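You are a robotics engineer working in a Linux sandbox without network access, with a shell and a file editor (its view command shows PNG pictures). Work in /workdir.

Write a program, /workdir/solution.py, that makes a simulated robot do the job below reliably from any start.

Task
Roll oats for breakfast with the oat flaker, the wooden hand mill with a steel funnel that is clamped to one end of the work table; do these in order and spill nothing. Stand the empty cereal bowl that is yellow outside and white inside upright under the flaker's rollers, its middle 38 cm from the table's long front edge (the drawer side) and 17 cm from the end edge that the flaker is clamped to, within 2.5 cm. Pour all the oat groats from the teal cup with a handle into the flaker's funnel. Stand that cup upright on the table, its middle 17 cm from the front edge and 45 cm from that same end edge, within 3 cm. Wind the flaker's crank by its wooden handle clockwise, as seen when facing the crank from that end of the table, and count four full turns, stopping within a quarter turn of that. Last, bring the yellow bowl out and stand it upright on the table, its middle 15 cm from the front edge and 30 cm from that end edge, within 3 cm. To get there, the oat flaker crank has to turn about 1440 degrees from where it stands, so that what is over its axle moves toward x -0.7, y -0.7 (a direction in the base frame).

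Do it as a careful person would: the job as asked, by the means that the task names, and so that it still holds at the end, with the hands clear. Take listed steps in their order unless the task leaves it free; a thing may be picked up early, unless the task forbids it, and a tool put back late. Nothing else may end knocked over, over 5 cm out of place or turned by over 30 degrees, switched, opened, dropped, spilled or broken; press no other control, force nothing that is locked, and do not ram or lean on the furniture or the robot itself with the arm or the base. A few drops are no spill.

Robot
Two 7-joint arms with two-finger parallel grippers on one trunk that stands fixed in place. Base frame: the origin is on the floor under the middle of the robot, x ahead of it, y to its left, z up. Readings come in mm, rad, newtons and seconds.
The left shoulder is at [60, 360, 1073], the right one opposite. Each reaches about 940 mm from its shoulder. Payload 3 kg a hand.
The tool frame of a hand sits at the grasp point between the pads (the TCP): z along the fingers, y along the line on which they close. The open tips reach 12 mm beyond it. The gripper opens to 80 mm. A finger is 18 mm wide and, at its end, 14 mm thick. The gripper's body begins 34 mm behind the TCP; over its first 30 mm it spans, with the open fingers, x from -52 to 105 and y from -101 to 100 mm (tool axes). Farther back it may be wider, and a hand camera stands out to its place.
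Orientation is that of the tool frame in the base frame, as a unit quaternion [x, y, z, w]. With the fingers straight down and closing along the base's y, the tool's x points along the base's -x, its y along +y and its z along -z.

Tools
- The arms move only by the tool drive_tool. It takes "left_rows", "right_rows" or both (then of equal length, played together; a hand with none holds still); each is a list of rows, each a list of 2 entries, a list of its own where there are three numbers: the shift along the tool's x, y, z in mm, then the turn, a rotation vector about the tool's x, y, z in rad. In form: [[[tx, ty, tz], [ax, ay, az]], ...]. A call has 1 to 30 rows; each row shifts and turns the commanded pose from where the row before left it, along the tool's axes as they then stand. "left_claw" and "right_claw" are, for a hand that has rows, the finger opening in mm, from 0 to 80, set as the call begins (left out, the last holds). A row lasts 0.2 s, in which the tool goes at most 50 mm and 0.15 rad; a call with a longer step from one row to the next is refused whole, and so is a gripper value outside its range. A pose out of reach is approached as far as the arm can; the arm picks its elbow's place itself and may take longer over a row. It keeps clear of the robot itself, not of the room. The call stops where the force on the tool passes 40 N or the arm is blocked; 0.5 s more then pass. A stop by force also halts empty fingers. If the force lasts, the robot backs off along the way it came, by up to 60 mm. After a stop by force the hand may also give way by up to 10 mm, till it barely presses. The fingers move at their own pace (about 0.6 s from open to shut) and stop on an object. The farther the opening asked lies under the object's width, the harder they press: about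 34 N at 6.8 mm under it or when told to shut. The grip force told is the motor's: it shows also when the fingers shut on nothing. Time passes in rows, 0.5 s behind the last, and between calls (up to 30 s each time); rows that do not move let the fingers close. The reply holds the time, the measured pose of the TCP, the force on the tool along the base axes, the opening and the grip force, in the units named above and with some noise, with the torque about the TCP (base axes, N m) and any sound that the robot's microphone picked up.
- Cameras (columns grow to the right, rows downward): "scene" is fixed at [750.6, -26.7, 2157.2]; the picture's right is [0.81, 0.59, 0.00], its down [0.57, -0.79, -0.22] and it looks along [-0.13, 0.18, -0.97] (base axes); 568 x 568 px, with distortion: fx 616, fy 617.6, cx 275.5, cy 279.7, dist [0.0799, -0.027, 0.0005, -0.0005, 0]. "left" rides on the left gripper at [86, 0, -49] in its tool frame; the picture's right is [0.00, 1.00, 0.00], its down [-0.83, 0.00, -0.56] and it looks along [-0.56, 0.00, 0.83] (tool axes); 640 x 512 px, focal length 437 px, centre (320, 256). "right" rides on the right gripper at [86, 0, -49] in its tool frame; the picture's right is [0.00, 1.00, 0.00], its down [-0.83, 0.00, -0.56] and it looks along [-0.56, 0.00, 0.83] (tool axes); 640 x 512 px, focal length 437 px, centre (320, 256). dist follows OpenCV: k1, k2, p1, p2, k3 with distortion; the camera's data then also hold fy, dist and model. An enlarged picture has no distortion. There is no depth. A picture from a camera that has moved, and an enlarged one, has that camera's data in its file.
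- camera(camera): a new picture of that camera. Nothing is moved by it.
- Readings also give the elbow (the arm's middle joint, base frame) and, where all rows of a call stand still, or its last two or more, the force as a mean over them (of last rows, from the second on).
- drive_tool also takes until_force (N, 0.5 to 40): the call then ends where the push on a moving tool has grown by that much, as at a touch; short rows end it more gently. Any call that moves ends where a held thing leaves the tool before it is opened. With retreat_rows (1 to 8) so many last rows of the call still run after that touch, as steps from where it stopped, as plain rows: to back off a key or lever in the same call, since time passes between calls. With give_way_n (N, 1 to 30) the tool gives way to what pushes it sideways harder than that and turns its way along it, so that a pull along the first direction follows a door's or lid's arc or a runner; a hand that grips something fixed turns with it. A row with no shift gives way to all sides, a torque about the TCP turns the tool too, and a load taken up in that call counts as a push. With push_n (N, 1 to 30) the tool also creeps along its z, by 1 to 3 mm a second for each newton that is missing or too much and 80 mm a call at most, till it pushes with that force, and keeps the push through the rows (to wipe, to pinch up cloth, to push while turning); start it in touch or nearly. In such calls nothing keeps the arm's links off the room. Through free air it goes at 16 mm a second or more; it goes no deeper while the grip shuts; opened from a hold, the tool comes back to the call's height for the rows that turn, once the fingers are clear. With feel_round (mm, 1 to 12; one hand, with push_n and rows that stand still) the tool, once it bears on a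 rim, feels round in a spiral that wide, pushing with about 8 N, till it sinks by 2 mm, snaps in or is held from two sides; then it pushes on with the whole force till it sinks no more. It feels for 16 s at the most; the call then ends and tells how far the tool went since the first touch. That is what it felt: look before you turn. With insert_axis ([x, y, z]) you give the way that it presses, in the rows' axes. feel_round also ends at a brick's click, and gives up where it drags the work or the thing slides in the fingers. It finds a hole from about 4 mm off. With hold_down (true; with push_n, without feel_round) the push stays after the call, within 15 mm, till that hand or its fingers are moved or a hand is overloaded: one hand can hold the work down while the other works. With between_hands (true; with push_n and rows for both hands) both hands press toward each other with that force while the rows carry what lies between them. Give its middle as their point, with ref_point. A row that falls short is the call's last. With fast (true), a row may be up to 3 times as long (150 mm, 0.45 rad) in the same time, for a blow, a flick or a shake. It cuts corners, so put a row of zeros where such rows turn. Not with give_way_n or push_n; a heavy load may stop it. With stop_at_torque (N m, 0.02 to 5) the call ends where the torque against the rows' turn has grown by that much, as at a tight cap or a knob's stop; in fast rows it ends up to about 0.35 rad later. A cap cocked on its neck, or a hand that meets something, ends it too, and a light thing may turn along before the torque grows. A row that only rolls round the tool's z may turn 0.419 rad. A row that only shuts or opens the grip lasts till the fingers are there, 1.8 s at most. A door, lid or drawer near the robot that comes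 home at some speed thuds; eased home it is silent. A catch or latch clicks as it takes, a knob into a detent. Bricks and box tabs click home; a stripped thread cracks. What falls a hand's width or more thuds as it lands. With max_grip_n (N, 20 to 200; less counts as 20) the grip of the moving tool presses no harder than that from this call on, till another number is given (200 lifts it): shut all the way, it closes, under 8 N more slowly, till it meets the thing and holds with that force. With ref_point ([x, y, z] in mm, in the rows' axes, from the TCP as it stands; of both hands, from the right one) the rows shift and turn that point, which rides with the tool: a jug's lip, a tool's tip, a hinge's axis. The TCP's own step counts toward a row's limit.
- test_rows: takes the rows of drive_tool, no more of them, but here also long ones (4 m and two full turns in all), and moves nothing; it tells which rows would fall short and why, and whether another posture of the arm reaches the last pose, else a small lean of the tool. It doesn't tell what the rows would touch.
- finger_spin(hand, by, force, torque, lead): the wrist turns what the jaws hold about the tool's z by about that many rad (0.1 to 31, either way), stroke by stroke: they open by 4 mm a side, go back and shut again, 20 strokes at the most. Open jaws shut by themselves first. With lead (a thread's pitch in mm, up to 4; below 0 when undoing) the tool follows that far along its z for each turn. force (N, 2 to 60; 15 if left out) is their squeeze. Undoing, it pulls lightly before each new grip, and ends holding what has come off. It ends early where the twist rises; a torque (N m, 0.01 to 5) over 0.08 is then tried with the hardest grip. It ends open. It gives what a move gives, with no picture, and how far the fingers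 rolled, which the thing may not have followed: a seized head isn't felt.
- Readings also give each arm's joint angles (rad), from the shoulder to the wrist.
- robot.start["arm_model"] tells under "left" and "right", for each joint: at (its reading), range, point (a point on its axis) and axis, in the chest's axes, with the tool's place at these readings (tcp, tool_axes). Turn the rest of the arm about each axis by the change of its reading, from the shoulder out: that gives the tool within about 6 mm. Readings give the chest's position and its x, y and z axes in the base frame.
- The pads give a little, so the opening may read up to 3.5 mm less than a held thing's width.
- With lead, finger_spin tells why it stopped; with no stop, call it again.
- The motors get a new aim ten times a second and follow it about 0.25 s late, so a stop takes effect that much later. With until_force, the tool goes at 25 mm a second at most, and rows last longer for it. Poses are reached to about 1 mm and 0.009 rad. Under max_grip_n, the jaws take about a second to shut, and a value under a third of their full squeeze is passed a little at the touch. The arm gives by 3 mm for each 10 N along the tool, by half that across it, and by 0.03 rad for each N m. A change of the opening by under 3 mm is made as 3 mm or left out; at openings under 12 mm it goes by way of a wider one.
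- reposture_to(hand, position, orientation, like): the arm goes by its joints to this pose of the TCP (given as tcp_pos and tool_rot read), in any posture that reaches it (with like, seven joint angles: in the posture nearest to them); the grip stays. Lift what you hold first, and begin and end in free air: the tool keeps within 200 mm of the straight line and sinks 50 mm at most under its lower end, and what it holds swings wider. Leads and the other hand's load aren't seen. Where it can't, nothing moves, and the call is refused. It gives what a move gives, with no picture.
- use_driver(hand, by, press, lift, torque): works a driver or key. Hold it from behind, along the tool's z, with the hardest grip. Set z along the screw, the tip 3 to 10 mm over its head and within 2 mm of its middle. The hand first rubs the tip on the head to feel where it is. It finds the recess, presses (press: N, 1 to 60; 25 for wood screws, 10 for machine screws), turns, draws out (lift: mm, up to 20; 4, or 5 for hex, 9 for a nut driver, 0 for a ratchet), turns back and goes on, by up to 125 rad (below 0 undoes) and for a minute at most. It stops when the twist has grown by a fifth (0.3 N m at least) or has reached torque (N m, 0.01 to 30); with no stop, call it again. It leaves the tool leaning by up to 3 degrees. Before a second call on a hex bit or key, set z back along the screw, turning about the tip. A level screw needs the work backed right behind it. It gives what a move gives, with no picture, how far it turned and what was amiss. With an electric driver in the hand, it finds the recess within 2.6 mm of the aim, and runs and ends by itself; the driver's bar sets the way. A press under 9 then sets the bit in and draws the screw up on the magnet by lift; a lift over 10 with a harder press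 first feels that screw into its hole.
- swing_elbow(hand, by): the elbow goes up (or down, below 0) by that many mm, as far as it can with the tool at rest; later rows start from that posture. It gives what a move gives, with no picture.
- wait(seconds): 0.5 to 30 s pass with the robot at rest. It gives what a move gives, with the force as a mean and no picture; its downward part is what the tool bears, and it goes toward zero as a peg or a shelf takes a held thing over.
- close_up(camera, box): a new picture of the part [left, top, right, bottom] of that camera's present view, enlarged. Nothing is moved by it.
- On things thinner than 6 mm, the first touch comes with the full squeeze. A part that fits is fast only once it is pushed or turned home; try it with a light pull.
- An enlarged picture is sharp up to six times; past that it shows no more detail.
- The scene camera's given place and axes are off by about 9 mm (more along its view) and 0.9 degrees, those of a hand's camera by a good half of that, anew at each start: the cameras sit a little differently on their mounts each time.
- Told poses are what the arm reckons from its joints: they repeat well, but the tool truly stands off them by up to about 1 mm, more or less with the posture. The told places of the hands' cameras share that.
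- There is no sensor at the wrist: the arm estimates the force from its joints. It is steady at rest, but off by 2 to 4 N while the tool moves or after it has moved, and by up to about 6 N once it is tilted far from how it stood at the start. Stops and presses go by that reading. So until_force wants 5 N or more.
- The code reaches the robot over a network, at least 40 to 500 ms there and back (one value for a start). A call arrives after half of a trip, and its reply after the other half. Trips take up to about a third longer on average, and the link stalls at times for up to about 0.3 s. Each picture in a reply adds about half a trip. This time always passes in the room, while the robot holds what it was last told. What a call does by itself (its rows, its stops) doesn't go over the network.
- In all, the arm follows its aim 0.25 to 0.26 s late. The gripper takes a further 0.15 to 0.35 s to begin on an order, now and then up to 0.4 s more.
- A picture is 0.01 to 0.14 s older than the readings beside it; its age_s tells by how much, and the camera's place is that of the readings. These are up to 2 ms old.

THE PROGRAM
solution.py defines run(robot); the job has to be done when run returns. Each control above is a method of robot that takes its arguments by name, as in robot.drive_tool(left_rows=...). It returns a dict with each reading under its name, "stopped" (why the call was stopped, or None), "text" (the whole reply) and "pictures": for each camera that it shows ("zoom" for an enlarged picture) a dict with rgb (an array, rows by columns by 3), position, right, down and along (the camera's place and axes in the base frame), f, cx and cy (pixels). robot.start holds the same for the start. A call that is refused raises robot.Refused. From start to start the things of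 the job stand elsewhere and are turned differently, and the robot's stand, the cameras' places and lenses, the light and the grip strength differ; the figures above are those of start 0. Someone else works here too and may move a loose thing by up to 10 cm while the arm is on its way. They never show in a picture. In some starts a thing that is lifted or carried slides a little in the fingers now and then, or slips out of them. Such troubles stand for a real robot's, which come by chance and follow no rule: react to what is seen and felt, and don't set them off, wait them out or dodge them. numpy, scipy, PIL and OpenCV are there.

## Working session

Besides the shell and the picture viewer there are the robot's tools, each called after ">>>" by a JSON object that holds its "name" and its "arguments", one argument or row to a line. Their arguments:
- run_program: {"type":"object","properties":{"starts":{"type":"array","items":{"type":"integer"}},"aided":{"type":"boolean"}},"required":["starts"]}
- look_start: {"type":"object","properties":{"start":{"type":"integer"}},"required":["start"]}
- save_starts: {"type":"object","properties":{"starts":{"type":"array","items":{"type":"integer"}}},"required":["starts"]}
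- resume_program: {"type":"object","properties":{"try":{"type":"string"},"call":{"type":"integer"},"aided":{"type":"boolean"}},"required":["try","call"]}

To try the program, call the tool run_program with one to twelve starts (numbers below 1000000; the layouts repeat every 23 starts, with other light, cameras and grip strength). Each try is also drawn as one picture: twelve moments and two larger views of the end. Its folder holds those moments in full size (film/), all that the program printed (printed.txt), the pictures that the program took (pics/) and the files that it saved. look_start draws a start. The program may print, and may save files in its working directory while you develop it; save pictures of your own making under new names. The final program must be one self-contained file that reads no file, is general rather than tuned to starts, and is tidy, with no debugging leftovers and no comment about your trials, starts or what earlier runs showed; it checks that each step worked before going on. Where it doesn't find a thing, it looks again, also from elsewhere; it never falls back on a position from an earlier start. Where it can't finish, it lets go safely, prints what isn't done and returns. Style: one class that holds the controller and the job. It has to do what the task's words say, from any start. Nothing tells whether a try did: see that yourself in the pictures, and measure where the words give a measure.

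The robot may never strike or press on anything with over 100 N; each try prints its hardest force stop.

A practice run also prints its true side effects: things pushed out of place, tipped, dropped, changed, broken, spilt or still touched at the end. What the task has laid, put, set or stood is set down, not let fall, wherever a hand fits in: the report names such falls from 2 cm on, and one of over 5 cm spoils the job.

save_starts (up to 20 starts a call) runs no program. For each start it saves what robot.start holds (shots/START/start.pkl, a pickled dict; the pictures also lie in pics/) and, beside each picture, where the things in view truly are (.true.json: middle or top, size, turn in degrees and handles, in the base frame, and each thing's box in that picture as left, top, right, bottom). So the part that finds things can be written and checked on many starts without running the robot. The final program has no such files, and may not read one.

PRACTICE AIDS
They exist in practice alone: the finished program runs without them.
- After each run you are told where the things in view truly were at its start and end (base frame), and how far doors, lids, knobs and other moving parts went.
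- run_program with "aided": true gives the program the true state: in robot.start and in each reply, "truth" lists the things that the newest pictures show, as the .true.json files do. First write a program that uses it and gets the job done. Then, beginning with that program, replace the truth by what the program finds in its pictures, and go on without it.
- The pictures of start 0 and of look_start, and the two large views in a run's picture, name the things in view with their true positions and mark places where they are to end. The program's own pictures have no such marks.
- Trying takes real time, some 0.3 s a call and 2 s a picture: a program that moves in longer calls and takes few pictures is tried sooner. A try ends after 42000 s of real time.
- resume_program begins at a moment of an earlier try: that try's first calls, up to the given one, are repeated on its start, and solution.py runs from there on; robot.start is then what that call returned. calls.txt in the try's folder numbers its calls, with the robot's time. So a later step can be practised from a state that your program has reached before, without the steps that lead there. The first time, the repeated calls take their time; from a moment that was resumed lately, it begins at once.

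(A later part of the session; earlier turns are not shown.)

View /tmp/m.png

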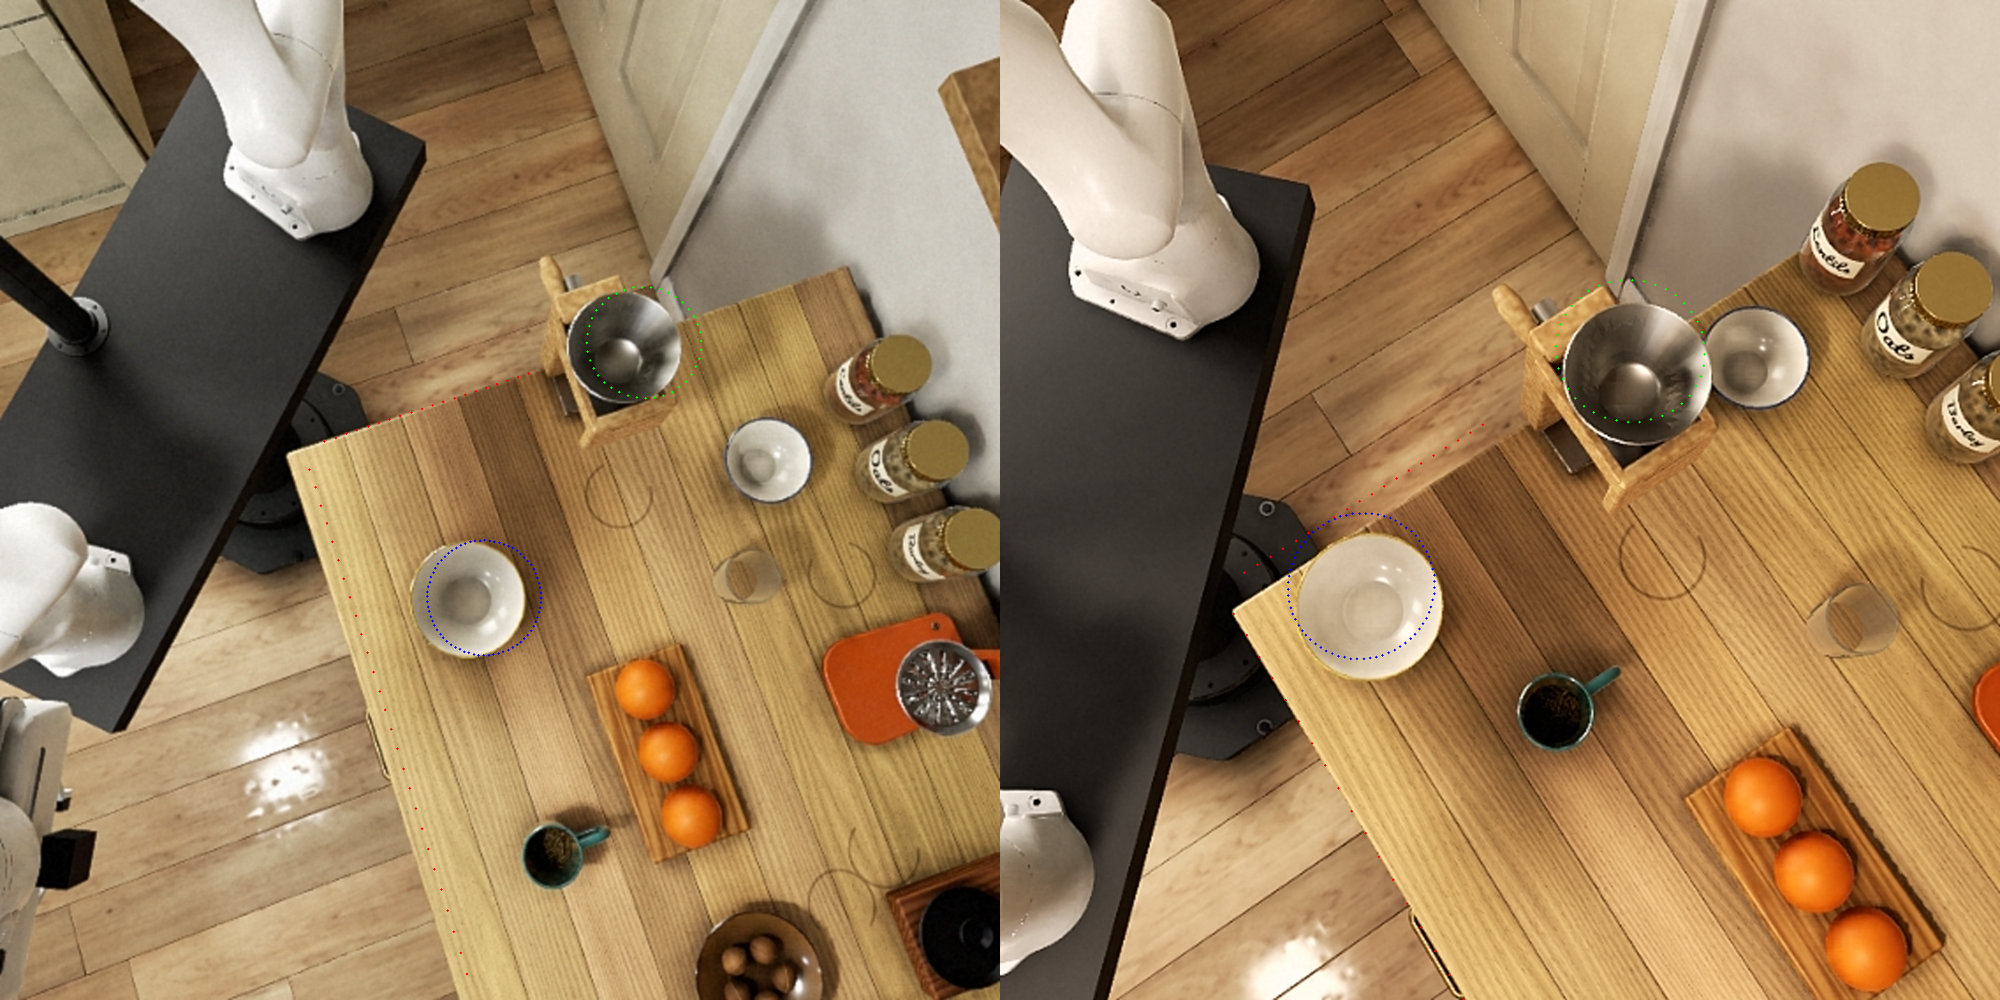

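```bash
cd /workdir && for s in 0 3 4 5; do echo == $s; cut -c1-230 runs/010_start$s/dev.txt | grep -v "sight scene\|stroke True\|funnel\|adjust 5\|as far along"; done
```

```text
== 0
#18 t25 adjust 6 {'table': 0.93, 'flaker': 0.93, 'hand': 0.99} [410.1  56.4 899.9] -44.87 [ 79.6 398.8   0. ] TABLE ERR [ 0.2 -0.6 -0.1] 0.13 FLAKER ERR [-1.2 -1.5 -0.1]
#20 t28 plan transfer ('right', 1.26, '(170.0,380.0,0.0 h-30 t0.0)') 2s
#24 t36 sight right bowl True 0.94 (129.0,167.5,0.0 h0 t0.0)  TRUE [129.8 168.1  30. ] h17 t0 ERR [-1.  -0.8 -0.3]
#28 t41 plan transfer ('left', 1.98, '(170.0,380.0,0.0 h30 t0.0)') 4s
#32 t52 sight left bowl True 1.00 (129.0,165.5,0.0 h0 t0.0)  TRUE [129.8 168.1  30. ] h17 t0 ERR [-1.  -2.8 -0.3]
#34 t54 sight left bowl True 0.99 (127.5,165.0,0.0 h0 t0.0)  TRUE [129.8 168.1  30. ] h17 t0 ERR [-2.5 -3.3 -0.3]
#36 t59 grasp left bowl True 5.8 34.2 [0.0, 2.2, 3.2]
#39 t60 held bowl 0.58 w5.4 (126.6,164.1,32.7 h-0 t0.8) -> (127.1,165.1,25.8 h2 t2.1)  TRUE [126.9 165.2  59. ] h18 t4 ERR [ 0.6  0.5 -3.6]
#42 t64 held bowl 0.47 w5.4 (170.3,379.1,35.0 h30 t0.2) -> (171.6,381.4,33.4 h31 t2.4)  TRUE [169.4 378.8  68. ] h46 t2 ERR [ 0.4  2.7 -5. ]
#44 t69 move short lower left [ 0.5 -1.5  5.6] [-0.4, 1.1, -3.1] w 5.4
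#47 t72 sight left bowl True 1.00 (170.3,376.5,0.0 h30 t0.0)  TRUE [170.1 378.1  30. ] h47 t0 ERR [-0.5 -1.8 -0.3]
#52 t78 plan pour ('left', 10.69, '(300.0,105.0,0.0 h90 t0.0)') 9s
#52 t78 plan transfer ('right', 2.56, '(300.0,195.0,0.0 h30 t0.0)') 2s
#57 t98 sight right cup True 0.94 (376.5,28.5,0.0 h88 t0.0)  TRUE [380.1  50.7  35. ] h90 t0 ERR [-2.7  1.6 -0.1]
#59 t100 sight right cup True 0.88 (376.5,29.0,0.0 h90 t0.0)  TRUE [380.1  50.7  35. ] h90 t0 ERR [-3.5  2.1 -0.1]
#61 t105 grasp right cup True 67.3 33.9 [-0.2, -1.1, 0.5]
#64 t106 held cup 0.91 w67.3 (376.3,28.9,35.1 h90 t0.1) -> (377.7,30.1,35.0 h87 t3.0)  TRUE [378.7  52.1  71. ] h89 t1 ERR [ 1.2  3.2 -2.2]
#67 t111 held cup 0.95 w67.3 (300.1,195.7,35.9 h30 t0.2) -> (301.8,196.7,37.1 h28 t2.2)  TRUE [317.1 208.4  72. ] h32 t3 ERR [ 3.8 -1.   0.9]
#69 t115 move short lower right [ 0.3  0.5 11.3] [0.2, 0.3, 1.2] w 67.3
#72 t119 sight right cup True 0.95 (299.0,194.6,0.0 h34 t0.0)  TRUE [317.1 207.   35. ] h34 t0 ERR [ 1.1  1.  -0.1]
#75 t123 plan pour ('left', 3.4, '(440.0,170.0,0.0 h0 t0.0)') 6s
#80 t138 sight left cup True 0.99 (298.5,193.6,0.0 h36 t0.0)  TRUE [317.1 207.   35. ] h34 t0 ERR [ 0.1  0.6 -0.1]
#82 t140 sight left cup True 1.00 (298.0,194.6,0.0 h36 t0.0)  TRUE [317.1 207.   35. ] h34 t0 ERR [-0.4  1.6 -0.1]
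#84 t145 grasp left cup True 67.8 34.5 [-0.8, -0.5, -0.6]
#87 t147 held cup 0.99 w67.8 (298.3,195.4,35.1 h36 t0.3) -> (297.8,195.3,35.0 h35 t1.8)  TRUE [315.7 208.4  70. ] h34 t1 ERR [ 1.2  1.7 -0.7]
#90 t154 held cup 0.62 w67.8 (76.9,353.3,327.9 h50 t0.1) -> (78.8,347.0,329.7 h50 t4.9)  TRUE [ 90.9 368.2 363. ] h49 t1 ERR [ 1.  -1.   0.7]
#97 t173 groats 0.000
#98 t178 tip_out True
#100 t178 held cup 0.80 w67.7 (78.7,346.3,329.6 h50 t4.8) -> (76.6,345.8,330.0 h49 t4.8)  TRUE [ 90.9 368.2 364. ] h49 t2 ERR [ 0.5 -2.1 -0.8]
#103 t185 held cup 0.86 w67.7 (439.6,171.2,34.7 h0 t0.3) -> (442.5,168.3,36.0 h-2 t4.4)  TRUE [463.5 173.7  70. ] h-1 t6 ERR [ 0.1 -4.1  2.2]
#105 t189 move short lower left [-0.7  0.4 15.9] [0.0, -0.2, -0.8] w 67.7
#106 t190 move short lower left [-0.5  0.7 15.8] [0.9, -0.1, -0.1] w 67.7
#109 t194 sight left cup True 0.99 (443.1,175.3,0.0 h6 t0.0)  TRUE [464.9 180.8  35. ] h5 t0 ERR [ 1.3 -2.5 -0.1]
#117 t205 crank seen left 2.0 0.92 0.0
#118 t207 plan wind ('left', 3.55, array([-105.,   45.])) 2s
#224 t433 crank seen left 1442.8 0.91 1440.6
#227 t435 plan transfer ('right', 1.42, '(300.0,150.0,0.0 h60 t0.0)') 0s
#231 t444 sight right bowl True 0.96 (169.3,378.5,0.0 h30 t0.0)  TRUE [170.1 378.1  30. ] h47 t0 ERR [-1.5  0.2 -0.3]
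#233 t446 sight right bowl True 0.96 (169.8,378.5,0.0 h30 t0.0)  TRUE [170.1 378.1  30. ] h47 t0 ERR [-1.   0.2 -0.3]
#235 t451 grasp right bowl True 2.9 33.6 [-1.4, -2.7, 4.5]
#238 t452 held bowl 0.88 w2.9 (167.6,377.1,31.3 h30 t0.8) -> (159.8,373.8,30.9 h34 t2.6)  TRUE [165.1 377.4  61. ] h51 t3 ERR [-6.1 -2.4 -0.5]
#241 t456 held bowl 0.35 w2.9 (300.1,149.8,34.6 h60 t0.1) -> (303.5,147.8,37.1 h61 t1.0)  TRUE [303.7 153.9  65. ] h77 t1 ERR [-0.5 -5.4  1.7]
#243 t460 move short lower right [-0.2 -0.4  9.7] [-0.2, -1.3, -1.7] w 2.9
#246 t464 sight right bowl True 0.84 (303.8,154.2,0.0 h60 t0.0)  TRUE [305.1 153.9  30. ] h77 t0 ERR [-1.5  0.5 -0.3]
#251 t469 end 1296s real
== 3
#18 t20 adjust 6 {'table': 0.91, 'flaker': 0.89, 'hand': 0.99} [ 234.5 -119.9  899.1] -45.13 [ 79.3 399.4   0. ] TABLE ERR [ 0.6  0.9 -0.9] -0.13 FLAKER ERR [ 0.8  0.2 -0.9]
#20 t23 plan transfer ('right', 2.44, '(170.0,380.0,0.0 h-60 t0.0)') 2s
#23 t30 sight right bowl True 1.00 (76.5,180.0,0.0 h0 t0.0)  TRUE [ 76.  180.8  30. ] h99 t0 ERR [ 1.5 -0.  -1.1]
#25 t32 sight right bowl True 0.90 (78.0,179.5,0.0 h0 t0.0)  TRUE [ 76.  180.8  30. ] h99 t0 ERR [ 3.  -0.5 -1.1]
#27 t37 grasp right bowl True 4.4 27.5 [-3.2, 0.2, 3.1]
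#30 t39 held bowl 0.56 w4.1 (79.8,179.3,32.6 h-0 t0.9) -> (88.3,191.4,24.3 h-6 t11.3)  TRUE [ 81.7 185.   56. ] h94 t7 ERR [ 2.2  4.9 -3.4]
#33 t43 held bowl 0.36 w4.1 (170.1,379.9,36.0 h-60 t0.1) -> (163.6,379.3,37.3 h-58 t5.8)  TRUE [166.5 378.8  69. ] h40 t9 ERR [ 1.6  1.2 -3. ]
#35 t47 move short lower right [ 0.2 -0.3 10. ] [3.0, -2.2, -3.5] w 4.1
#38 t50 sight right bowl True 1.00 (161.6,377.5,0.0 h-60 t0.0)  TRUE [161.6 379.5  30. ] h39 t0 ERR [ 1.4 -1.4 -1.1]
#42 t54 plan pour ('right', 3.1, '(448.3,160.2,0.0 h80 t0.0)') 4s
#46 t64 sight right cup True 0.99 (240.5,76.0,0.0 h90 t0.0)  TRUE [241.5  97.4  35. ] h90 t0 ERR [-0.1  2.6 -0.9]
#48 t66 sight right cup True 0.96 (239.5,73.0,0.0 h92 t0.0)  TRUE [241.5  97.4  35. ] h90 t0 ERR [-2.  -0.4 -0.9]
#50 t71 grasp right cup True 70.2 28.3 [1.5, -3.2, -1.1]
#53 t72 held cup 0.99 w70.2 (239.4,72.7,34.1 h92 t0.1) -> (236.0,71.2,36.4 h95 t3.8)  TRUE [240.8  95.2  70. ] h89 t1 ERR [-4.3  1.6 -0.6]
#56 t79 held cup 0.85 w70.2 (121.9,384.0,328.1 h110 t0.3) -> (125.6,385.6,329.0 h108 t3.7)  TRUE [119.1 406.4 363. ] h104 t5 ERR [-1.   0.6  0.8]
#63 t98 groats 0.000
#64 t102 tip_out True
#66 t102 held cup 0.89 w70.2 (126.8,386.5,329.5 h108 t3.7) -> (126.8,385.4,329.4 h110 t2.9)  TRUE [120.6 407.8 363. ] h104 t4 ERR [-1.9 -0.5  0.7]
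#69 t109 held cup 1.00 w70.2 (454.1,160.5,36.2 h100 t0.3) -> (455.4,160.4,36.5 h97 t3.0)  TRUE [452.9 184.3  70. ] h94 t2 ERR [-0.9 -0.   0. ]
#71 t113 move short lower right [ 2.   1.3 14.3] [1.7, -0.8, -1.1] w 70.2
#72 t114 move short lower right [ 1.4  1.2 13.5] [-0.3, -2.0, -0.2] w 70.2
#75 t118 sight right cup True 1.00 (453.3,162.9,0.0 h100 t0.0)  TRUE [452.2 183.6  35. ] h97 t0 ERR [-1.8  2.4 -0.9]
#82 t128 crank seen left 3.0 0.93 0.0
#83 t130 plan wind ('right', 5.98, array([75., 35.])) 2s
   #90 reposture_to REFUSED it found no way there; nothing moved
#90 t143 TRAVEL right False 0.32 wind
#96 t153 crank seen left 2.0 0.93 0.0
#97 t155 plan wind ('right', 6.18, array([60., 35.])) 2s
   #102 reposture_to REFUSED it found no way there; nothing moved
#102 t165 TRAVEL right False 0.33 wind
#108 t176 crank seen left 3.0 0.94 0.0
#109 t178 plan wind ('right', 6.97, array([90., 45.])) 3s
#220 t422 crank seen left 1444.0 0.92 1441.1
#223 t424 plan transfer ('right', 1.52, '(300.0,150.0,0.0 h-60 t0.0)') 0s
#226 t431 sight right bowl True 1.00 (161.6,378.0,0.0 h-60 t0.0)  TRUE [161.6 379.5  30. ] h39 t0 ERR [ 1.4 -0.9 -1.1]
#228 t433 sight right bowl True 0.95 (160.6,377.5,0.0 h-60 t0.0)  TRUE [161.6 379.5  30. ] h39 t0 ERR [ 0.4 -1.4 -1.1]
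#230 t438 grasp right bowl True 3.1 27.9 [3.4, -0.3, 1.6]
#233 t440 held bowl 0.87 w2.9 (158.8,376.0,31.9 h-60 t0.9) -> (157.8,374.0,33.0 h-56 t3.6)  TRUE [155.9 376.7  62. ] h45 t3 ERR [ 1.6 -2.8 -0.2]
#236 t444 held bowl 0.47 w2.9 (298.6,149.9,35.5 h-60 t0.3) -> (298.9,154.8,35.5 h-58 t2.3)  TRUE [298.8 151.8  64. ] h40 t3 ERR [0.1 2.6 0.4]
#238 t448 move short lower right [-0.3 -0.1 11. ] [0.8, -2.3, -3.5] w 2.9
#241 t451 sight right bowl True 0.99 (299.2,151.0,0.0 h-60 t0.0)  TRUE [299.5 152.5  30. ] h41 t0 ERR [ 0.7 -1.2 -1.1]
#245 t454 end 1185s real
== 4
#21 t29 adjust 6 {'table': 0.97, 'flaker': 0.88, 'hand': 0.99} [ 445.8 -118.4  899.4] -44.96 [ 80.1 397.3   0. ] TABLE ERR [-0.9  1.5 -0.6] 0.04 FLAKER ERR [-1.1 -1.1 -0.6]
#23 t32 plan transfer ('right', 2.05, '(170.0,380.0,0.0 h-30 t0.0)') 3s
#27 t40 sight right bowl True 0.93 (143.5,186.5,0.0 h0 t0.0)  TRUE [143.2 188.6  30. ] h-3 t0 ERR [-0.7 -0.5 -0.8]
#29 t42 sight right bowl True 0.85 (143.5,186.5,0.0 h0 t0.0)  TRUE [143.2 188.6  30. ] h-3 t0 ERR [-0.7 -0.5 -0.8]
#31 t47 grasp right bowl True 2.9 33.7 [-1.0, 1.2, 4.3]
#34 t49 held bowl 0.39 w2.9 (144.0,185.0,32.1 h-0 t1.0) -> (146.6,184.6,25.8 h2 t4.0)  TRUE [146.  185.7  62. ] h-5 t2 ERR [-1.8  2.  -7.1]
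#37 t53 held bowl 0.33 w2.9 (171.2,379.5,35.4 h-30 t0.2) -> (180.5,381.5,37.5 h-30 t8.4)  TRUE [172.2 380.2  65. ] h-35 t2 ERR [4.  0.  1.4]
#39 t58 move short lower right [ 0.6  0.  10.1] [-1.6, 0.2, -2.2] w 2.9
#42 t61 sight right bowl True 0.94 (172.8,378.5,0.0 h-30 t0.0)  TRUE [172.2 380.2  30. ] h-35 t0 ERR [-0.6 -0.1 -0.8]
#46 t66 plan pour ('right', 5.99, '(448.3,160.2,0.0 h80 t0.0)') 2s
#46 t66 plan transfer ('right', 3.34, '(210.0,195.0,0.0 h0 t0.0)') 2s
#51 t91 sight right cup True 0.86 (451.5,91.5,0.0 h92 t0.0)  TRUE [451.5 113.6  35. ] h90 t0 ERR [-1.8  3.2 -0.6]
#53 t93 sight right cup True 0.87 (452.0,87.0,0.0 h92 t0.0)  TRUE [451.5 113.6  35. ] h90 t0 ERR [-1.3 -1.3 -0.6]
#55 t98 grasp right cup True 66.2 33.9 [-1.8, 0.7, -1.6]
#58 t100 held cup 0.61 w66.2 (452.3,87.4,35.1 h92 t0.1) -> (451.6,85.2,28.3 h94 t1.8)  TRUE [452.2 112.9  71. ] h91 t0 ERR [-2.7 -1.5 -9. ]
#61 t106 held cup 0.71 w66.2 (209.6,194.7,35.9 h0 t0.2) -> (209.8,201.3,29.0 h-1 t4.1)  TRUE [233.7 192.8  78. ] h-2 t1 ERR [ -2.4   7.4 -14.1]
#66 t115 sight right cup True 0.89 (213.7,182.8,0.0 h-0 t0.0)  TRUE [233.7 187.2  35. ] h-2 t0 ERR [ 2.4 -2.8 -0.6]
#69 t120 plan pour ('left', 5.0, '(210.0,195.0,0.0 h30 t0.0)') 6s
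#74 t136 sight left cup True 0.96 (214.2,185.8,0.0 h-0 t0.0)  TRUE [233.7 187.2  35. ] h-2 t0 ERR [ 2.9  0.2 -0.6]
#76 t138 sight left cup True 0.99 (214.7,185.8,0.0 h2 t0.0)  TRUE [233.7 187.2  35. ] h-2 t0 ERR [ 3.4  1.1 -0.6]
#78 t144 grasp left cup True 67.8 34.0 [0.3, 2.5, 1.8]
#81 t146 held cup 0.95 w67.8 (214.4,184.9,34.6 h2 t0.3) -> (217.3,182.4,36.9 h-1 t2.6)  TRUE [235.1 185.7  70. ] h-1 t0 ERR [ 3.9 -0.5  1.8]
#84 t153 held cup 0.89 w67.8 (54.1,360.8,328.0 h15 t0.2) -> (55.1,356.3,328.1 h13 t3.7)  TRUE [ 70.4 367.5 361. ] h14 t3 ERR [ 5.2 -2.7  2.1]
#91 t173 groats 0.000
#92 t178 tip_out True
#94 t178 held cup 0.89 w67.8 (54.8,356.9,327.3 h13 t3.8) -> (53.7,355.9,328.5 h15 t4.1)  TRUE [ 70.4 367.5 360. ] h14 t3 ERR [ 4.1 -1.7  2.9]
#95 t184 MOVE SHORT set_down left [2.2 2.6 0.5] [-2.4, 0.8, -2.0] w 67.8
#97 t184 held cup 0.97 w67.8 (212.4,198.0,35.5 h30 t0.5) -> (212.6,197.4,35.3 h28 t2.5)  TRUE [227.3 211.9  67. ] h29 t7 ERR [ 3.8 -0.6  3. ]
#100 t187 held cup 0.97 w67.8 (210.4,195.5,35.0 h30 t0.2) -> (212.1,192.8,36.5 h32 t3.1)  TRUE [225.2 209.8  67. ] h31 t9 ERR [ 4.7 -1.4  3.9]
#102 t191 move short lower left [ 0.2  0.5 19.1] [-0.3, 1.4, 0.7] w 67.8
#103 t192 move short lower left [ 0.   0.5 19. ] [-0.3, 1.1, 1.0] w 67.8
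#106 t196 sight left cup True 0.98 (206.3,200.3,0.0 h42 t0.0)  TRUE [221.  215.4  35. ] h40 t0 ERR [ 1.7  2.2 -0.6]
#110 t202 plan transfer ('right', 0.24, '(442.3,163.6,0.0 h40 t0.0)') 3s
#115 t213 sight right cup True 1.00 (203.3,200.8,0.0 h38 t0.0)  TRUE [221.  215.4  35. ] h40 t0 ERR [-0.2  1.5 -0.6]
#117 t216 sight right cup True 0.90 (202.3,198.8,0.0 h40 t0.0)  TRUE [221.  215.4  35. ] h40 t0 ERR [-1.8  0.1 -0.6]
#119 t221 grasp right cup True 66.2 34.2 [-1.0, -0.7, -0.7]
#122 t222 held cup 0.65 w66.2 (202.3,198.3,35.1 h40 t0.0) -> (198.4,195.5,30.5 h40 t4.5)  TRUE [220.3 216.2  70. ] h40 t0 ERR [-3.  -2.1 -7.1]
#125 t226 held cup 0.65 w66.2 (442.3,163.7,35.8 h40 t0.2) -> (440.5,166.7,35.8 h42 t2.9)  TRUE [462.1 180.8  77. ] h40 t4 ERR [-4.2  2.  -6.6]
#127 t232 move short lower right [-1.1 -0.7  6.7] [-1.0, -0.2, -1.0] w 66.2
#130 t236 sight right cup True 1.00 (444.3,163.4,0.0 h36 t0.0)  TRUE [463.5 179.4  35. ] h38 t0 ERR [-1.2 -0.5 -0.6]
#138 t248 crank seen left 1.0 0.82 0.0
#139 t251 plan wind ('left', 3.54, array([-90.,  45.])) 2s
#245 t492 crank seen left 1441.5 0.81 1440.6
#248 t495 plan transfer ('right', 1.16, '(300.0,150.0,0.0 h-30 t0.0)') 0s
#252 t504 sight right bowl True 0.76 (176.3,379.0,0.0 h-30 t0.0)  TRUE [172.2 380.2  30. ] h-35 t0 ERR [ 2.9  0.4 -0.8]
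#254 t506 sight right bowl True 0.69 (168.3,376.5,0.0 h-30 t0.0)  TRUE [172.2 380.2  30. ] h-35 t0 ERR [-5.1 -2.1 -0.8]
#256 t511 grasp right bowl True 4.2 33.7 [-1.4, -1.5, 4.3]
#259 t512 held bowl 0.65 w3.8 (166.0,375.1,30.5 h-30 t0.9) -> (170.5,376.9,31.7 h-27 t7.3)  TRUE [162.3 377.4  58. ] h-25 t6 ERR [3.4 0.5 2.7]
#262 t516 held bowl 0.52 w3.8 (299.6,150.4,34.8 h-30 t0.1) -> (301.5,152.4,33.6 h-29 t3.7)  TRUE [293.8 151.1  61. ] h-28 t8 ERR [4.8 2.9 1.8]
#264 t521 move short lower right [ 0.3  0.2 11.9] [-1.2, -0.3, -0.5] w 3.8
#267 t524 sight right bowl True 0.72 (296.7,153.2,0.0 h-30 t0.0)  TRUE [293.8 149.7  30. ] h-28 t0 ERR [ 1.9  5.2 -0.8]
#272 t528 end 1407s real
== 5
#18 t23 adjust 6 {'table': 0.94, 'flaker': 0.98, 'hand': 0.98} [ 234.5 -121.3  899.7] -44.76 [ 79.7 398.5   0. ] TABLE ERR [ 1.6 -0.1 -0.3] 0.24 FLAKER ERR [-0.4 -1.3 -0.3]
#20 t26 plan transfer ('right', 0.61, '(170.0,380.0,0.0 h-30 t0.0)') 2s
#23 t34 sight right bowl True 1.00 (198.5,136.5,0.0 h0 t0.0)  TRUE [199.1 137.   30. ] h-159 t0 ERR [ 0.5  0.3 -0.5]
#26 t38 plan transfer ('right', 0.58, '(170.0,380.0,0.0 h0 t0.0)') 2s
#29 t46 sight right bowl True 0.96 (198.5,133.5,0.0 h0 t0.0)  TRUE [199.1 135.5  30. ] h-159 t0 ERR [ 0.5 -1.3 -0.5]
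#31 t48 sight right bowl True 0.98 (198.5,133.0,0.0 h0 t0.0)  TRUE [199.1 135.5  30. ] h-159 t0 ERR [ 0.5 -1.8 -0.5]
#33 t53 grasp right bowl True 5.4 37.8 [0.3, -0.8, 2.4]
#36 t55 held bowl 0.21 w5.4 (198.6,131.4,32.9 h-0 t1.0) -> (195.9,129.4,28.2 h2 t2.6)  TRUE [199.8 132.   60. ] h-160 t4 ERR [-3.1 -0.6 -2.3]
#39 t59 held bowl 0.76 w5.4 (169.1,379.3,33.9 h-0 t0.0) -> (172.3,376.5,33.7 h1 t2.7)  TRUE [170.8 378.8  61. ] h-160 t3 ERR [ 0.2 -2.2  2.2]
#41 t64 move short lower right [-0.7 -0.9 13.7] [-0.3, -1.3, -2.9] w 5.4
#44 t67 sight right bowl True 0.99 (167.7,379.4,0.0 h0 t0.0)  TRUE [167.2 380.9  30. ] h-161 t0 ERR [ 0.5 -1.  -0.5]
#48 t72 plan pour ('right', 3.17, '(448.3,160.2,0.0 h80 t0.0)') 9s
#52 t86 sight right cup True 1.00 (460.0,153.5,0.0 h92 t0.0)  TRUE [462.1 176.6  35. ] h90 t0 ERR [-2.   2.2 -0.3]
#54 t88 sight right cup True 1.00 (459.5,152.5,0.0 h94 t0.0)  TRUE [462.1 176.6  35. ] h90 t0 ERR [-3.3  1.2 -0.3]
#56 t93 grasp right cup True 70.0 38.5 [0.0, -2.8, -2.0]
#59 t95 held cup 1.00 w70.0 (459.4,152.2,34.2 h94 t0.1) -> (461.2,151.4,36.0 h95 t4.1)  TRUE [460.7 175.1  70. ] h90 t0 ERR [-2.9  2.6 -0.2]
#62 t103 held cup 0.79 w70.2 (122.8,385.3,328.6 h110 t0.2) -> (122.8,382.3,329.0 h109 t2.2)  TRUE [118.4 405.7 363. ] h105 t4 ERR [-2.3  0.2  0.3]
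#69 t123 groats 0.000
#70 t128 tip_out True
#72 t128 held cup 0.86 w70.0 (122.6,382.8,328.8 h109 t2.2) -> (123.3,384.4,328.8 h111 t1.3)  TRUE [118.4 405.7 363. ] h105 t4 ERR [-3.1  0.6  0.9]
#75 t135 held cup 0.99 w70.0 (451.0,159.3,35.6 h100 t0.1) -> (449.8,161.9,34.9 h100 t0.6)  TRUE [450.8 183.6  69. ] h93 t3 ERR [-4.7  3.1  0.7]
#77 t140 move short lower right [-0.9 -0.2 11.9] [0.3, -1.0, -1.1] w 70.0
#80 t144 sight right cup True 1.00 (451.4,159.7,0.0 h98 t0.0)  TRUE [452.2 182.2  35. ] h93 t0 ERR [-3.3  2.5 -0.3]
#87 t156 crank seen left 3.0 0.90 0.0
#88 t159 plan wind ('right', 6.0, array([75., 35.])) 2s
   #95 reposture_to REFUSED it found no way there; nothing moved
#95 t173 TRAVEL right False 0.32 wind
#101 t183 crank seen left 3.0 0.90 0.0
#102 t186 plan wind ('right', 6.17, array([60., 35.])) 2s
   #107 reposture_to REFUSED it found no way there; nothing moved
#107 t196 TRAVEL right False 0.33 wind
#113 t207 crank seen left 3.0 0.91 0.0
#114 t210 plan wind ('right', 6.94, array([90., 45.])) 2s
#217 t458 MOVE SHORT withdraw right [-0.8  2.3  4.3] [1.4, 1.6, -2.7] w 50.5
#225 t473 crank seen left 1442.3 0.87 1439.8
#228 t476 plan transfer ('right', 0.84, '(300.0,150.0,0.0 h0 t0.0)') 1s
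#231 t484 sight right bowl True 0.99 (167.2,379.4,0.0 h0 t0.0)  TRUE [167.2 380.9  30. ] h-161 t0 ERR [ 0.  -1.  -0.5]
#233 t486 sight right bowl True 0.95 (166.7,379.4,0.0 h0 t0.0)  TRUE [167.2 380.9  30. ] h-161 t0 ERR [-0.5 -1.  -0.5]
#235 t491 grasp right bowl True 5.1 37.6 [-0.3, 1.1, 1.7]
#238 t493 held bowl 0.81 w4.9 (167.5,378.6,33.9 h-0 t0.5) -> (170.8,375.5,31.9 h1 t1.8)  TRUE [168.6 378.1  60. ] h-162 t3 ERR [ 1.2 -2.   1.4]
#241 t497 held bowl 0.47 w4.9 (299.6,149.1,35.3 h0 t0.1) -> (298.5,152.3,32.8 h5 t1.3)  TRUE [300.2 153.2  63. ] h-163 t4 ERR [-1.2  0.6 -0.7]
#243 t502 move short lower right [ 0.8 -1.  11.6] [0.5, -1.8, -3.1] w 4.9
#246 t506 sight right bowl True 0.96 (300.3,150.0,0.0 h0 t0.0)  TRUE [301.6 151.8  30. ] h-163 t0 ERR [-0.3 -0.7 -0.5]
#250 t509 end 1317s real
```

```bash
cd /workdir && for s in 6 8 10 11 14; do echo == $s; cut -c1-200 runs/010_start$s/dev.txt | grep -v "sight scene\|stroke True\|funnel\|adjust\|as far along\|sight .* True [01].[089]"; done
```

```text
== 6
   #9 reposture_to REFUSED it found no way there; nothing moved
#9 t8 TRAVEL left False 0.83 look_at
#21 t25 plan transfer ('right', 0.71, '(170.0,380.0,0.0 h0 t0.0)') 2s
#28 t39 grasp right bowl True 5.1 39.2 [-3.0, -0.2, 2.8]
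#31 t40 held bowl 0.80 w5.1 (201.7,159.5,33.7 h-0 t0.7) -> (204.4,160.2,34.3 h2 t6.3)  TRUE [200.5 161.   61. ] h179 t3 ERR [0.4 2.9 2.1]
#34 t44 held bowl 0.86 w3.5 (170.0,380.2,34.5 h0 t0.1) -> (164.7,377.1,29.1 h-5 t9.1)  TRUE [168.6 379.5  58. ] h172 t10 ERR [ 0.1  0.7 -0.3]
#36 t49 move short lower right [ 0.2 -0.2  8.2] [-2.3, -1.4, 0.2] w 2.7
#43 t56 plan pour ('right', 3.6, '(448.3,160.2,0.0 h80 t0.0)') 5s
#51 t75 grasp right cup True 67.5 39.1 [-3.1, -2.3, 1.4]
#54 t76 held cup 0.95 w67.5 (406.4,118.5,34.9 h92 t0.1) -> (411.9,121.6,36.7 h93 t8.3)  TRUE [406.9 142.6  70. ] h90 t0 ERR [-1.7  5.5  0.7]
#57 t84 held cup 0.86 w67.5 (109.8,362.9,328.4 h93 t0.2) -> (109.6,362.0,330.6 h91 t2.6)  TRUE [108.5 384.4 361. ] h90 t8 ERR [1.4 3.9 4. ]
#64 t103 groats 0.000
#65 t108 tip_out True
#67 t108 held cup 0.85 w67.5 (109.7,361.9,330.3 h92 t2.4) -> (111.5,358.8,330.9 h92 t2.1)  TRUE [108.5 384.4 361. ] h91 t8 ERR [2.  2.1 3.3]
#70 t115 held cup 0.87 w67.5 (450.3,160.3,34.7 h80 t0.1) -> (449.0,166.0,32.2 h80 t4.3)  TRUE [451.5 185.7  66. ] h78 t6 ERR [-0.5  5.2  1.8]
#72 t119 move short lower right [ 1.6  0.9 15.2] [-5.2, -0.8, 1.9] w 67.5
#73 t120 move short lower right [ 1.4  0.6 15.1] [-5.5, -0.9, 1.7] w 67.5
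#83 t134 crank seen left 2.0 0.88 0.0
#84 t137 plan wind ('left', 3.76, array([-90.,  45.])) 3s
#190 t374 crank seen left 1443.1 0.89 1440.5
#193 t376 plan transfer ('right', 0.74, '(300.0,150.0,0.0 h0 t0.0)') 0s
#199 t387 sight right bowl True 0.79 (170.0,382.2,0.0 h-0 t0.0)  TRUE [169.4 384.4  30. ] h175 t0 ERR [-0.   1.1 -1. ]
#201 t392 grasp right bowl True 3.1 38.6 [-1.0, 0.4, 4.6]
#204 t393 held bowl 0.62 w3.1 (170.4,380.9,32.5 h-0 t1.1) -> (172.0,381.8,32.4 h-1 t1.7)  TRUE [171.5 382.3  61. ] h172 t3 ERR [-0.6  2.   0.4]
#207 t398 held bowl 0.73 w3.1 (299.6,149.9,35.1 h0 t0.2) -> (296.8,152.2,29.0 h-0 t3.5)  TRUE [300.2 151.8  63. ] h173 t5 ERR [-1.8  4.  -5.1]
#209 t402 move short lower right [ 0.6 -0.2  5.8] [-1.2, -1.5, 0.0] w 3.1
#216 t408 end 1096s real
== 8
#20 t25 plan transfer ('right', 1.18, '(170.0,380.0,0.0 h-30 t0.0)') 2s
#27 t39 grasp right bowl True 5.9 37.7 [2.4, -0.5, 3.0]
#30 t41 held bowl 0.74 w5.6 (130.7,148.8,33.2 h0 t0.8) -> (132.4,149.7,31.6 h-0 t3.0)  TRUE [131.9 147.6  60. ] h166 t3 ERR [-1.3  0.8  0.3]
#33 t45 held bowl 0.91 w5.6 (169.1,380.4,34.2 h-30 t0.4) -> (165.0,380.9,30.6 h-30 t4.3)  TRUE [169.4 377.4  63. ] h136 t5 ERR [-2.8  2.6 -3.8]
#35 t49 move short lower right [-1.5 -0.8  7.4] [0.8, -1.2, -0.4] w 5.6
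#42 t57 plan pour ('right', 3.13, '(455.0,161.3,0.0 h120 t0.0)') 5s
#50 t76 grasp right cup True 67.7 37.5 [2.7, -0.9, 1.0]
#53 t78 held cup 0.99 w67.7 (302.7,169.5,34.9 h92 t0.3) -> (302.2,171.5,36.1 h90 t2.0)  TRUE [304.4 188.6  70. ] h90 t0 ERR [-3.4  4.9  0.6]
#56 t85 held cup 0.82 w67.7 (122.2,381.5,328.5 h120 t0.2) -> (122.5,380.4,331.7 h124 t2.9)  TRUE [114.2 398.6 362. ] h120 t2 ERR [-4.  -0.   4.5]
#63 t105 groats 0.000
#64 t109 tip_out True
#66 t109 held cup 0.86 w67.7 (122.1,381.6,331.5 h124 t2.9) -> (123.4,377.9,331.2 h127 t3.0)  TRUE [114.9 399.3 362. ] h120 t2 ERR [-5.4 -1.5  2.5]
#69 t116 held cup 0.97 w67.7 (454.3,159.8,36.2 h120 t0.1) -> (456.1,160.4,35.1 h119 t4.2)  TRUE [447.2 181.5  68. ] h113 t1 ERR [-5.3  0.3 -0.5]
#70 t118 move short lower right [-1.2 -2.8  1. ] [2.1, -1.3, -1.0] w 67.7
#71 t121 move short lower right [-0.1 -0.1 14.2] [1.3, -0.8, 1.6] w 67.7
#72 t122 move short lower right [-0.2  0.1 14.1] [1.6, -1.0, 1.7] w 67.7
#82 t136 crank seen left 2.0 0.89 0.0
#83 t138 plan wind ('left', 6.69, array([-120.,   45.])) 2s
#188 t370 crank seen left 1442.5 0.88 1440.0
#191 t372 plan transfer ('right', 0.67, '(300.0,150.0,0.0 h-30 t0.0)') 1s
#199 t388 grasp right bowl True 3.0 37.7 [2.4, -1.3, 5.0]
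#202 t389 held bowl 0.62 w3.0 (168.9,374.2,30.1 h-30 t1.3) -> (167.5,371.3,33.8 h-25 t5.1)  TRUE [164.4 373.8  61. ] h143 t4 ERR [-0.2 -3.3  1.4]
#205 t393 held bowl 0.38 w3.0 (299.6,149.4,35.1 h-30 t0.3) -> (301.0,146.1,36.5 h-29 t2.6)  TRUE [299.5 151.1  62. ] h138 t4 ERR [ 1.2 -4.1  3.2]
#207 t397 move short lower right [ 0.5 -0.2 13.8] [2.3, -2.0, -2.8] w 3.0
#208 t399 move short lower right [ 0.6 -0.4 13.1] [1.7, -2.3, -0.1] w 3.0
#215 t405 end 1099s real
== 10
#23 t31 plan transfer ('right', 0.75, '(170.0,380.0,0.0 h0 t0.0)') 2s
#30 t45 grasp right bowl True 2.8 29.3 [1.1, -0.8, 4.0]
#33 t46 held bowl 0.53 w2.8 (132.9,95.2,31.1 h0 t0.9) -> (132.2,102.0,28.3 h4 t4.1)  TRUE [130.5  98.1  62. ] h170 t2 ERR [ 0.1  5.5 -4.4]
#36 t51 held bowl 0.84 w2.8 (169.8,380.0,34.8 h-0 t0.1) -> (171.8,382.3,37.6 h2 t7.8)  TRUE [165.8 382.3  65. ] h169 t2 ERR [1.8 1.5 1.7]
#38 t55 move short lower right [-0.3  0.2 15.4] [1.1, -0.1, -1.1] w 2.8
#39 t56 move short lower right [ 0.6  0.7 14.7] [0.1, -0.2, 0.0] w 2.8
#46 t64 plan pour ('right', 7.39, '(448.3,160.2,0.0 h80 t0.0)') 3s
#46 t64 plan transfer ('right', 3.23, '(210.0,105.0,0.0 h30 t0.0)') 1s
#55 t94 grasp right cup True 67.9 28.8 [-1.5, 0.1, -0.8]
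#58 t95 held cup 0.92 w67.9 (542.5,154.2,35.4 h88 t0.1) -> (543.5,155.2,34.2 h89 t2.0)  TRUE [542.7 180.8  70. ] h90 t0 ERR [ 1.7  2.6 -2. ]
#61 t101 held cup 1.00 w67.9 (209.4,105.9,34.4 h30 t0.2) -> (211.4,103.7,38.2 h27 t3.3)  TRUE [225.9 120.   71. ] h31 t2 ERR [ 5.  -1.1  2.2]
#63 t105 move short lower right [ 0.3  0.8 13.5] [-1.3, -0.2, -0.4] w 67.9
#69 t114 plan pour ('left', 4.56, '(210.0,195.0,0.0 h30 t0.0)') 8s
#79 t139 grasp left cup True 67.5 29.0 [1.7, -2.8, 0.3]
#82 t140 held cup 0.92 w67.5 (206.8,110.5,34.2 h36 t0.2) -> (207.1,109.2,35.1 h39 t3.1)  TRUE [224.5 122.8  69. ] h34 t0 ERR [ 0.7  6.3 -0.2]
#85 t147 held cup 0.77 w67.5 (66.0,356.2,327.4 h39 t0.0) -> (67.4,353.2,328.4 h42 t1.8)  TRUE [ 83.8 368.2 362. ] h34 t3 ERR [-0.1  4.2  1. ]
#92 t167 groats 0.000
#93 t172 tip_out True
#95 t172 held cup 0.76 w67.5 (67.6,351.1,327.8 h42 t1.8) -> (68.6,350.2,328.2 h42 t3.4)  TRUE [ 83.8 366.8 362. ] h34 t3 ERR [0.3 3.2 0.9]
#98 t178 held cup 0.92 w67.5 (211.3,104.9,34.4 h30 t0.2) -> (213.4,103.4,35.7 h33 t3.7)  TRUE [229.5 116.5  67. ] h23 t6 ERR [2.  4.3 3.7]
#100 t182 move short lower left [ 1.4  0.6 17.2] [2.6, -2.4, 1.2] w 67.5
#101 t183 move short lower left [ 1.4  0.5 17.1] [2.7, -2.3, 1.3] w 67.5
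#108 t192 plan transfer ('right', 0.24, '(445.0,161.3,0.0 h60 t0.0)') 2s
#115 t206 grasp right cup True 67.9 29.2 [-0.7, 0.9, 0.0]
#118 t208 held cup 0.82 w67.9 (211.8,106.4,34.5 h26 t0.1) -> (209.0,102.6,37.0 h28 t5.9)  TRUE [228.8 120.   70. ] h27 t0 ERR [ 3.  -0.4 -0.8]
#121 t212 held cup 0.78 w67.9 (444.5,161.0,34.7 h60 t0.1) -> (440.9,156.7,33.1 h57 t5.6)  TRUE [455.  183.6  70. ] h59 t6 ERR [ 1.  -1.5 -4.7]
#123 t216 move short lower right [ 0.4  0.1 14.6] [0.2, -0.4, -0.8] w 67.9
#124 t217 move short lower right [ 0.1 -0.1 14.5] [0.2, -0.5, -1.2] w 67.9
#134 t231 crank seen left 2.0 0.88 0.0
#135 t234 plan wind ('left', 3.52, array([-90.,  45.])) 2s
#237 t463 MOVE SHORT withdraw left [ 0.   3.  -0.3] [1.2, -1.5, -0.8] w 50.0
#241 t469 crank seen left 1443.3 0.88 1441.0
#244 t472 plan transfer ('right', 0.94, '(300.0,150.0,0.0 h0 t0.0)') 0s
#252 t487 grasp right bowl True 2.8 29.2 [0.4, 2.3, 3.2]
#255 t489 held bowl 0.79 w2.8 (166.5,374.9,32.1 h-0 t0.9) -> (170.1,378.3,34.7 h4 t7.6)  TRUE [165.1 377.4  62. ] h170 t2 ERR [0.9 2.7 1.8]
#258 t493 held bowl 0.87 w2.8 (299.0,149.8,34.4 h0 t0.3) -> (293.7,152.1,28.5 h1 t7.5)  TRUE [298.  151.1  62. ] h166 t9 ERR [-0.7  5.3 -4.4]
#260 t497 move short lower right [ 0.  -0.8  5.9] [1.0, 0.1, -1.3] w 2.8
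#268 t504 end 1340s real
== 11
#19 t20 plan transfer ('right', 1.08, '(170.0,380.0,0.0 h-30 t0.0)') 2s
#26 t33 grasp right bowl True 3.4 23.2 [1.3, 1.6, 2.7]
#29 t35 held bowl 0.49 w3.1 (117.4,164.2,33.3 h-0 t0.5) -> (122.2,164.0,33.8 h-0 t3.0)  TRUE [119.9 165.2  61. ] h-112 t3 ERR [ 0.1 -0.4  2.4]
#32 t38 held bowl 0.74 w2.9 (170.1,379.4,35.2 h-30 t0.5) -> (161.7,378.4,32.3 h-29 t7.8)  TRUE [164.4 380.9  59. ] h-137 t11 ERR [ 0.7 -2.3  2.7]
#34 t42 move short lower right [ 0.6 -0.8 14. ] [0.8, 0.9, -1.0] w 2.9
#35 t43 move short lower right [ 0.4  0.  13.4] [0.3, 1.2, 0.2] w 2.9
#42 t50 plan pour ('right', 4.92, '(448.3,160.2,0.0 h80 t0.0)') 5s
#51 t73 grasp right cup True 70.3 22.7 [1.3, -1.0, 0.5]
#54 t74 held cup 0.98 w70.3 (346.6,262.7,35.1 h88 t0.4) -> (350.5,261.1,39.8 h91 t5.7)  TRUE [346.1 284.   71. ] h91 t0 ERR [-0.3  1.6  3.3]
#57 t80 held cup 0.85 w70.3 (38.4,381.3,328.4 h77 t0.2) -> (35.3,380.5,326.5 h77 t5.9)  TRUE [ 42.8 404.9 360. ] h76 t6 ERR [ 0.9 -0.   0.3]
#64 t99 groats 0.000
#65 t104 tip_out True
#67 t104 held cup 0.84 w70.2 (34.5,380.8,326.7 h77 t5.7) -> (33.3,378.1,327.9 h75 t7.3)  TRUE [ 42.8 404.9 360. ] h76 t6 ERR [-0.2 -1.2  0.5]
#70 t111 held cup 0.90 w70.2 (446.4,159.5,35.5 h80 t0.1) -> (447.2,161.4,39.3 h84 t6.0)  TRUE [449.4 183.6  70. ] h81 t6 ERR [-3.9  0.6  5.2]
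#72 t115 move short lower right [-1.2 -0.4 19.5] [2.3, 0.4, 1.9] w 70.2
#73 t116 move short lower right [-1.6 -0.5 19.5] [3.1, 0.5, 2.3] w 70.2
#84 t131 crank seen left 2.0 0.89 0.0
#85 t133 plan wind ('left', 4.2, array([-105.,   45.])) 3s
#187 t354 MOVE SHORT withdraw left [-1.2  3.5  0.7] [-0.3, -4.1, 0.1] w 49.9
#191 t359 crank seen left 1441.6 0.88 1439.0
#194 t361 plan transfer ('right', 0.72, '(300.0,150.0,0.0 h-30 t0.0)') 1s
#202 t376 grasp right bowl True 3.1 22.5 [0.2, 1.3, 1.2]
#205 t377 held bowl 0.80 w3.0 (169.0,378.3,32.0 h-30 t0.8) -> (172.9,378.1,31.5 h-34 t2.2)  TRUE [172.9 378.1  61. ] h-143 t3 ERR [-1.6  0.3  0.1]
#208 t381 held bowl 0.64 w3.0 (299.4,149.3,34.7 h-30 t0.1) -> (295.2,151.8,29.3 h-27 t3.5)  TRUE [300.2 149.   63. ] h-139 t5 ERR [-3.9  4.2 -4.1]
#210 t385 move short lower right [-0.6 -0.4  5. ] [1.8, -0.1, -1.5] w 3.0
#217 t392 end 1086s real
== 14
#22 t30 plan transfer ('right', 1.13, '(170.0,380.0,0.0 h-30 t0.0)') 2s
#30 t46 grasp right bowl True 4.2 40.0 [-0.9, 3.4, 3.6]
#33 t48 held bowl 0.75 w4.2 (184.0,206.9,33.4 h-0 t0.5) -> (187.6,211.0,29.3 h-2 t3.8)  TRUE [188.4 207.   60. ] h14 t4 ERR [ 0.2  3.4 -1.7]
#36 t52 held bowl 0.67 w3.0 (169.6,379.6,34.8 h-30 t0.2) -> (165.3,380.9,31.9 h-31 t3.8)  TRUE [169.4 378.8  67. ] h-17 t7 ERR [-1.2  3.1 -6.1]
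#38 t56 move short lower right [-0.5 -0.4  7. ] [-0.5, 0.1, -1.3] w 3.0
#45 t65 plan pour ('left', 5.72, '(445.0,161.3,0.0 h60 t0.0)') 4s
#45 t65 plan transfer ('right', 2.43, '(300.0,195.0,0.0 h60 t0.0)') 1s
#54 t95 grasp right cup True 66.5 40.2 [-2.1, 0.9, -0.5]
#57 t97 held cup 0.47 w66.5 (348.4,222.1,35.0 h90 t0.0) -> (344.3,219.8,32.9 h90 t2.1)  TRUE [349.  244.4  70. ] h90 t0 ERR [-2.2  1.2 -3.2]
#60 t100 held cup 0.55 w66.5 (300.8,194.0,35.2 h60 t0.2) -> (296.2,197.1,33.9 h62 t3.2)  TRUE [311.5 214.   71. ] h60 t0 ERR [-1.4  4.4 -2.6]
#62 t105 move short lower right [-0.2 -0.3  9.7] [-0.3, -0.9, 2.0] w 66.5
#68 t114 plan pour ('left', 2.62, '(440.6,166.6,0.0 h20 t0.0)') 6s
#77 t136 grasp left cup True 67.3 39.8 [-1.5, 2.1, -1.1]
#80 t138 held cup 0.85 w67.3 (298.6,194.1,34.9 h62 t0.1) -> (301.8,194.9,36.6 h63 t4.0)  TRUE [311.5 214.   70. ] h60 t0 ERR [0.2 4.3 1. ]
#83 t145 held cup 0.87 w67.3 (87.4,354.7,328.3 h63 t0.2) -> (85.8,350.3,331.0 h62 t2.8)  TRUE [ 97.9 372.4 361. ] h60 t4 ERR [0.8 1.1 3.2]
#90 t165 groats 0.000
#91 t170 tip_out True
#93 t170 held cup 0.89 w66.9 (85.8,350.9,330.8 h62 t2.7) -> (86.6,354.2,333.6 h62 t0.5)  TRUE [ 97.2 374.5 365. ] h61 t6 ERR [1.1 1.3 3.1]
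#96 t177 held cup 0.97 w66.9 (443.0,167.9,36.5 h20 t0.5) -> (444.5,165.1,36.5 h16 t2.4)  TRUE [464.9 178.   66. ] h19 t6 ERR [ 2.8 -3.2  5.1]
#98 t181 move short lower left [ 1.7  1.4 17.8] [-1.0, 0.8, -0.5] w 66.9
#99 t183 move short lower left [ 1.3  1.2 17.7] [-1.0, 0.5, -0.1] w 66.9
#110 t201 crank seen left 2.0 0.90 0.0
#111 t204 plan wind ('left', 3.64, array([-120.,   45.])) 2s
   #114 reposture_to REFUSED it found no way there; nothing moved
#114 t209 TRAVEL left False 1.10 wind
#117 t214 crank seen left 2.0 0.90 0.0
#118 t216 plan wind ('left', 3.68, array([-75.,  35.])) 2s
#225 t459 crank seen left 1441.3 0.91 1440.2
#228 t462 plan transfer ('right', 1.25, '(300.0,150.0,0.0 h0 t0.0)') 0s
#236 t479 grasp right bowl True 3.0 40.1 [-2.6, 0.8, 5.4]
#239 t481 held bowl 0.43 w3.0 (167.9,371.9,30.2 h-30 t1.0) -> (169.6,374.0,22.0 h-30 t0.7)  TRUE [170.8 371.7  61. ] h-19 t3 ERR [ 0.1  3.7 -9.9]
#242 t485 held bowl 0.50 w3.0 (300.3,150.1,35.8 h0 t0.3) -> (305.6,156.1,32.4 h-1 t5.9)  TRUE [303.7 151.1  65. ] h11 t2 ERR [ 1.1  4.8 -3.7]
#244 t490 move short lower right [ 0.2 -0.3  9.9] [-2.4, 0.6, 0.0] w 3.0
#252 t498 end 1285s real
```

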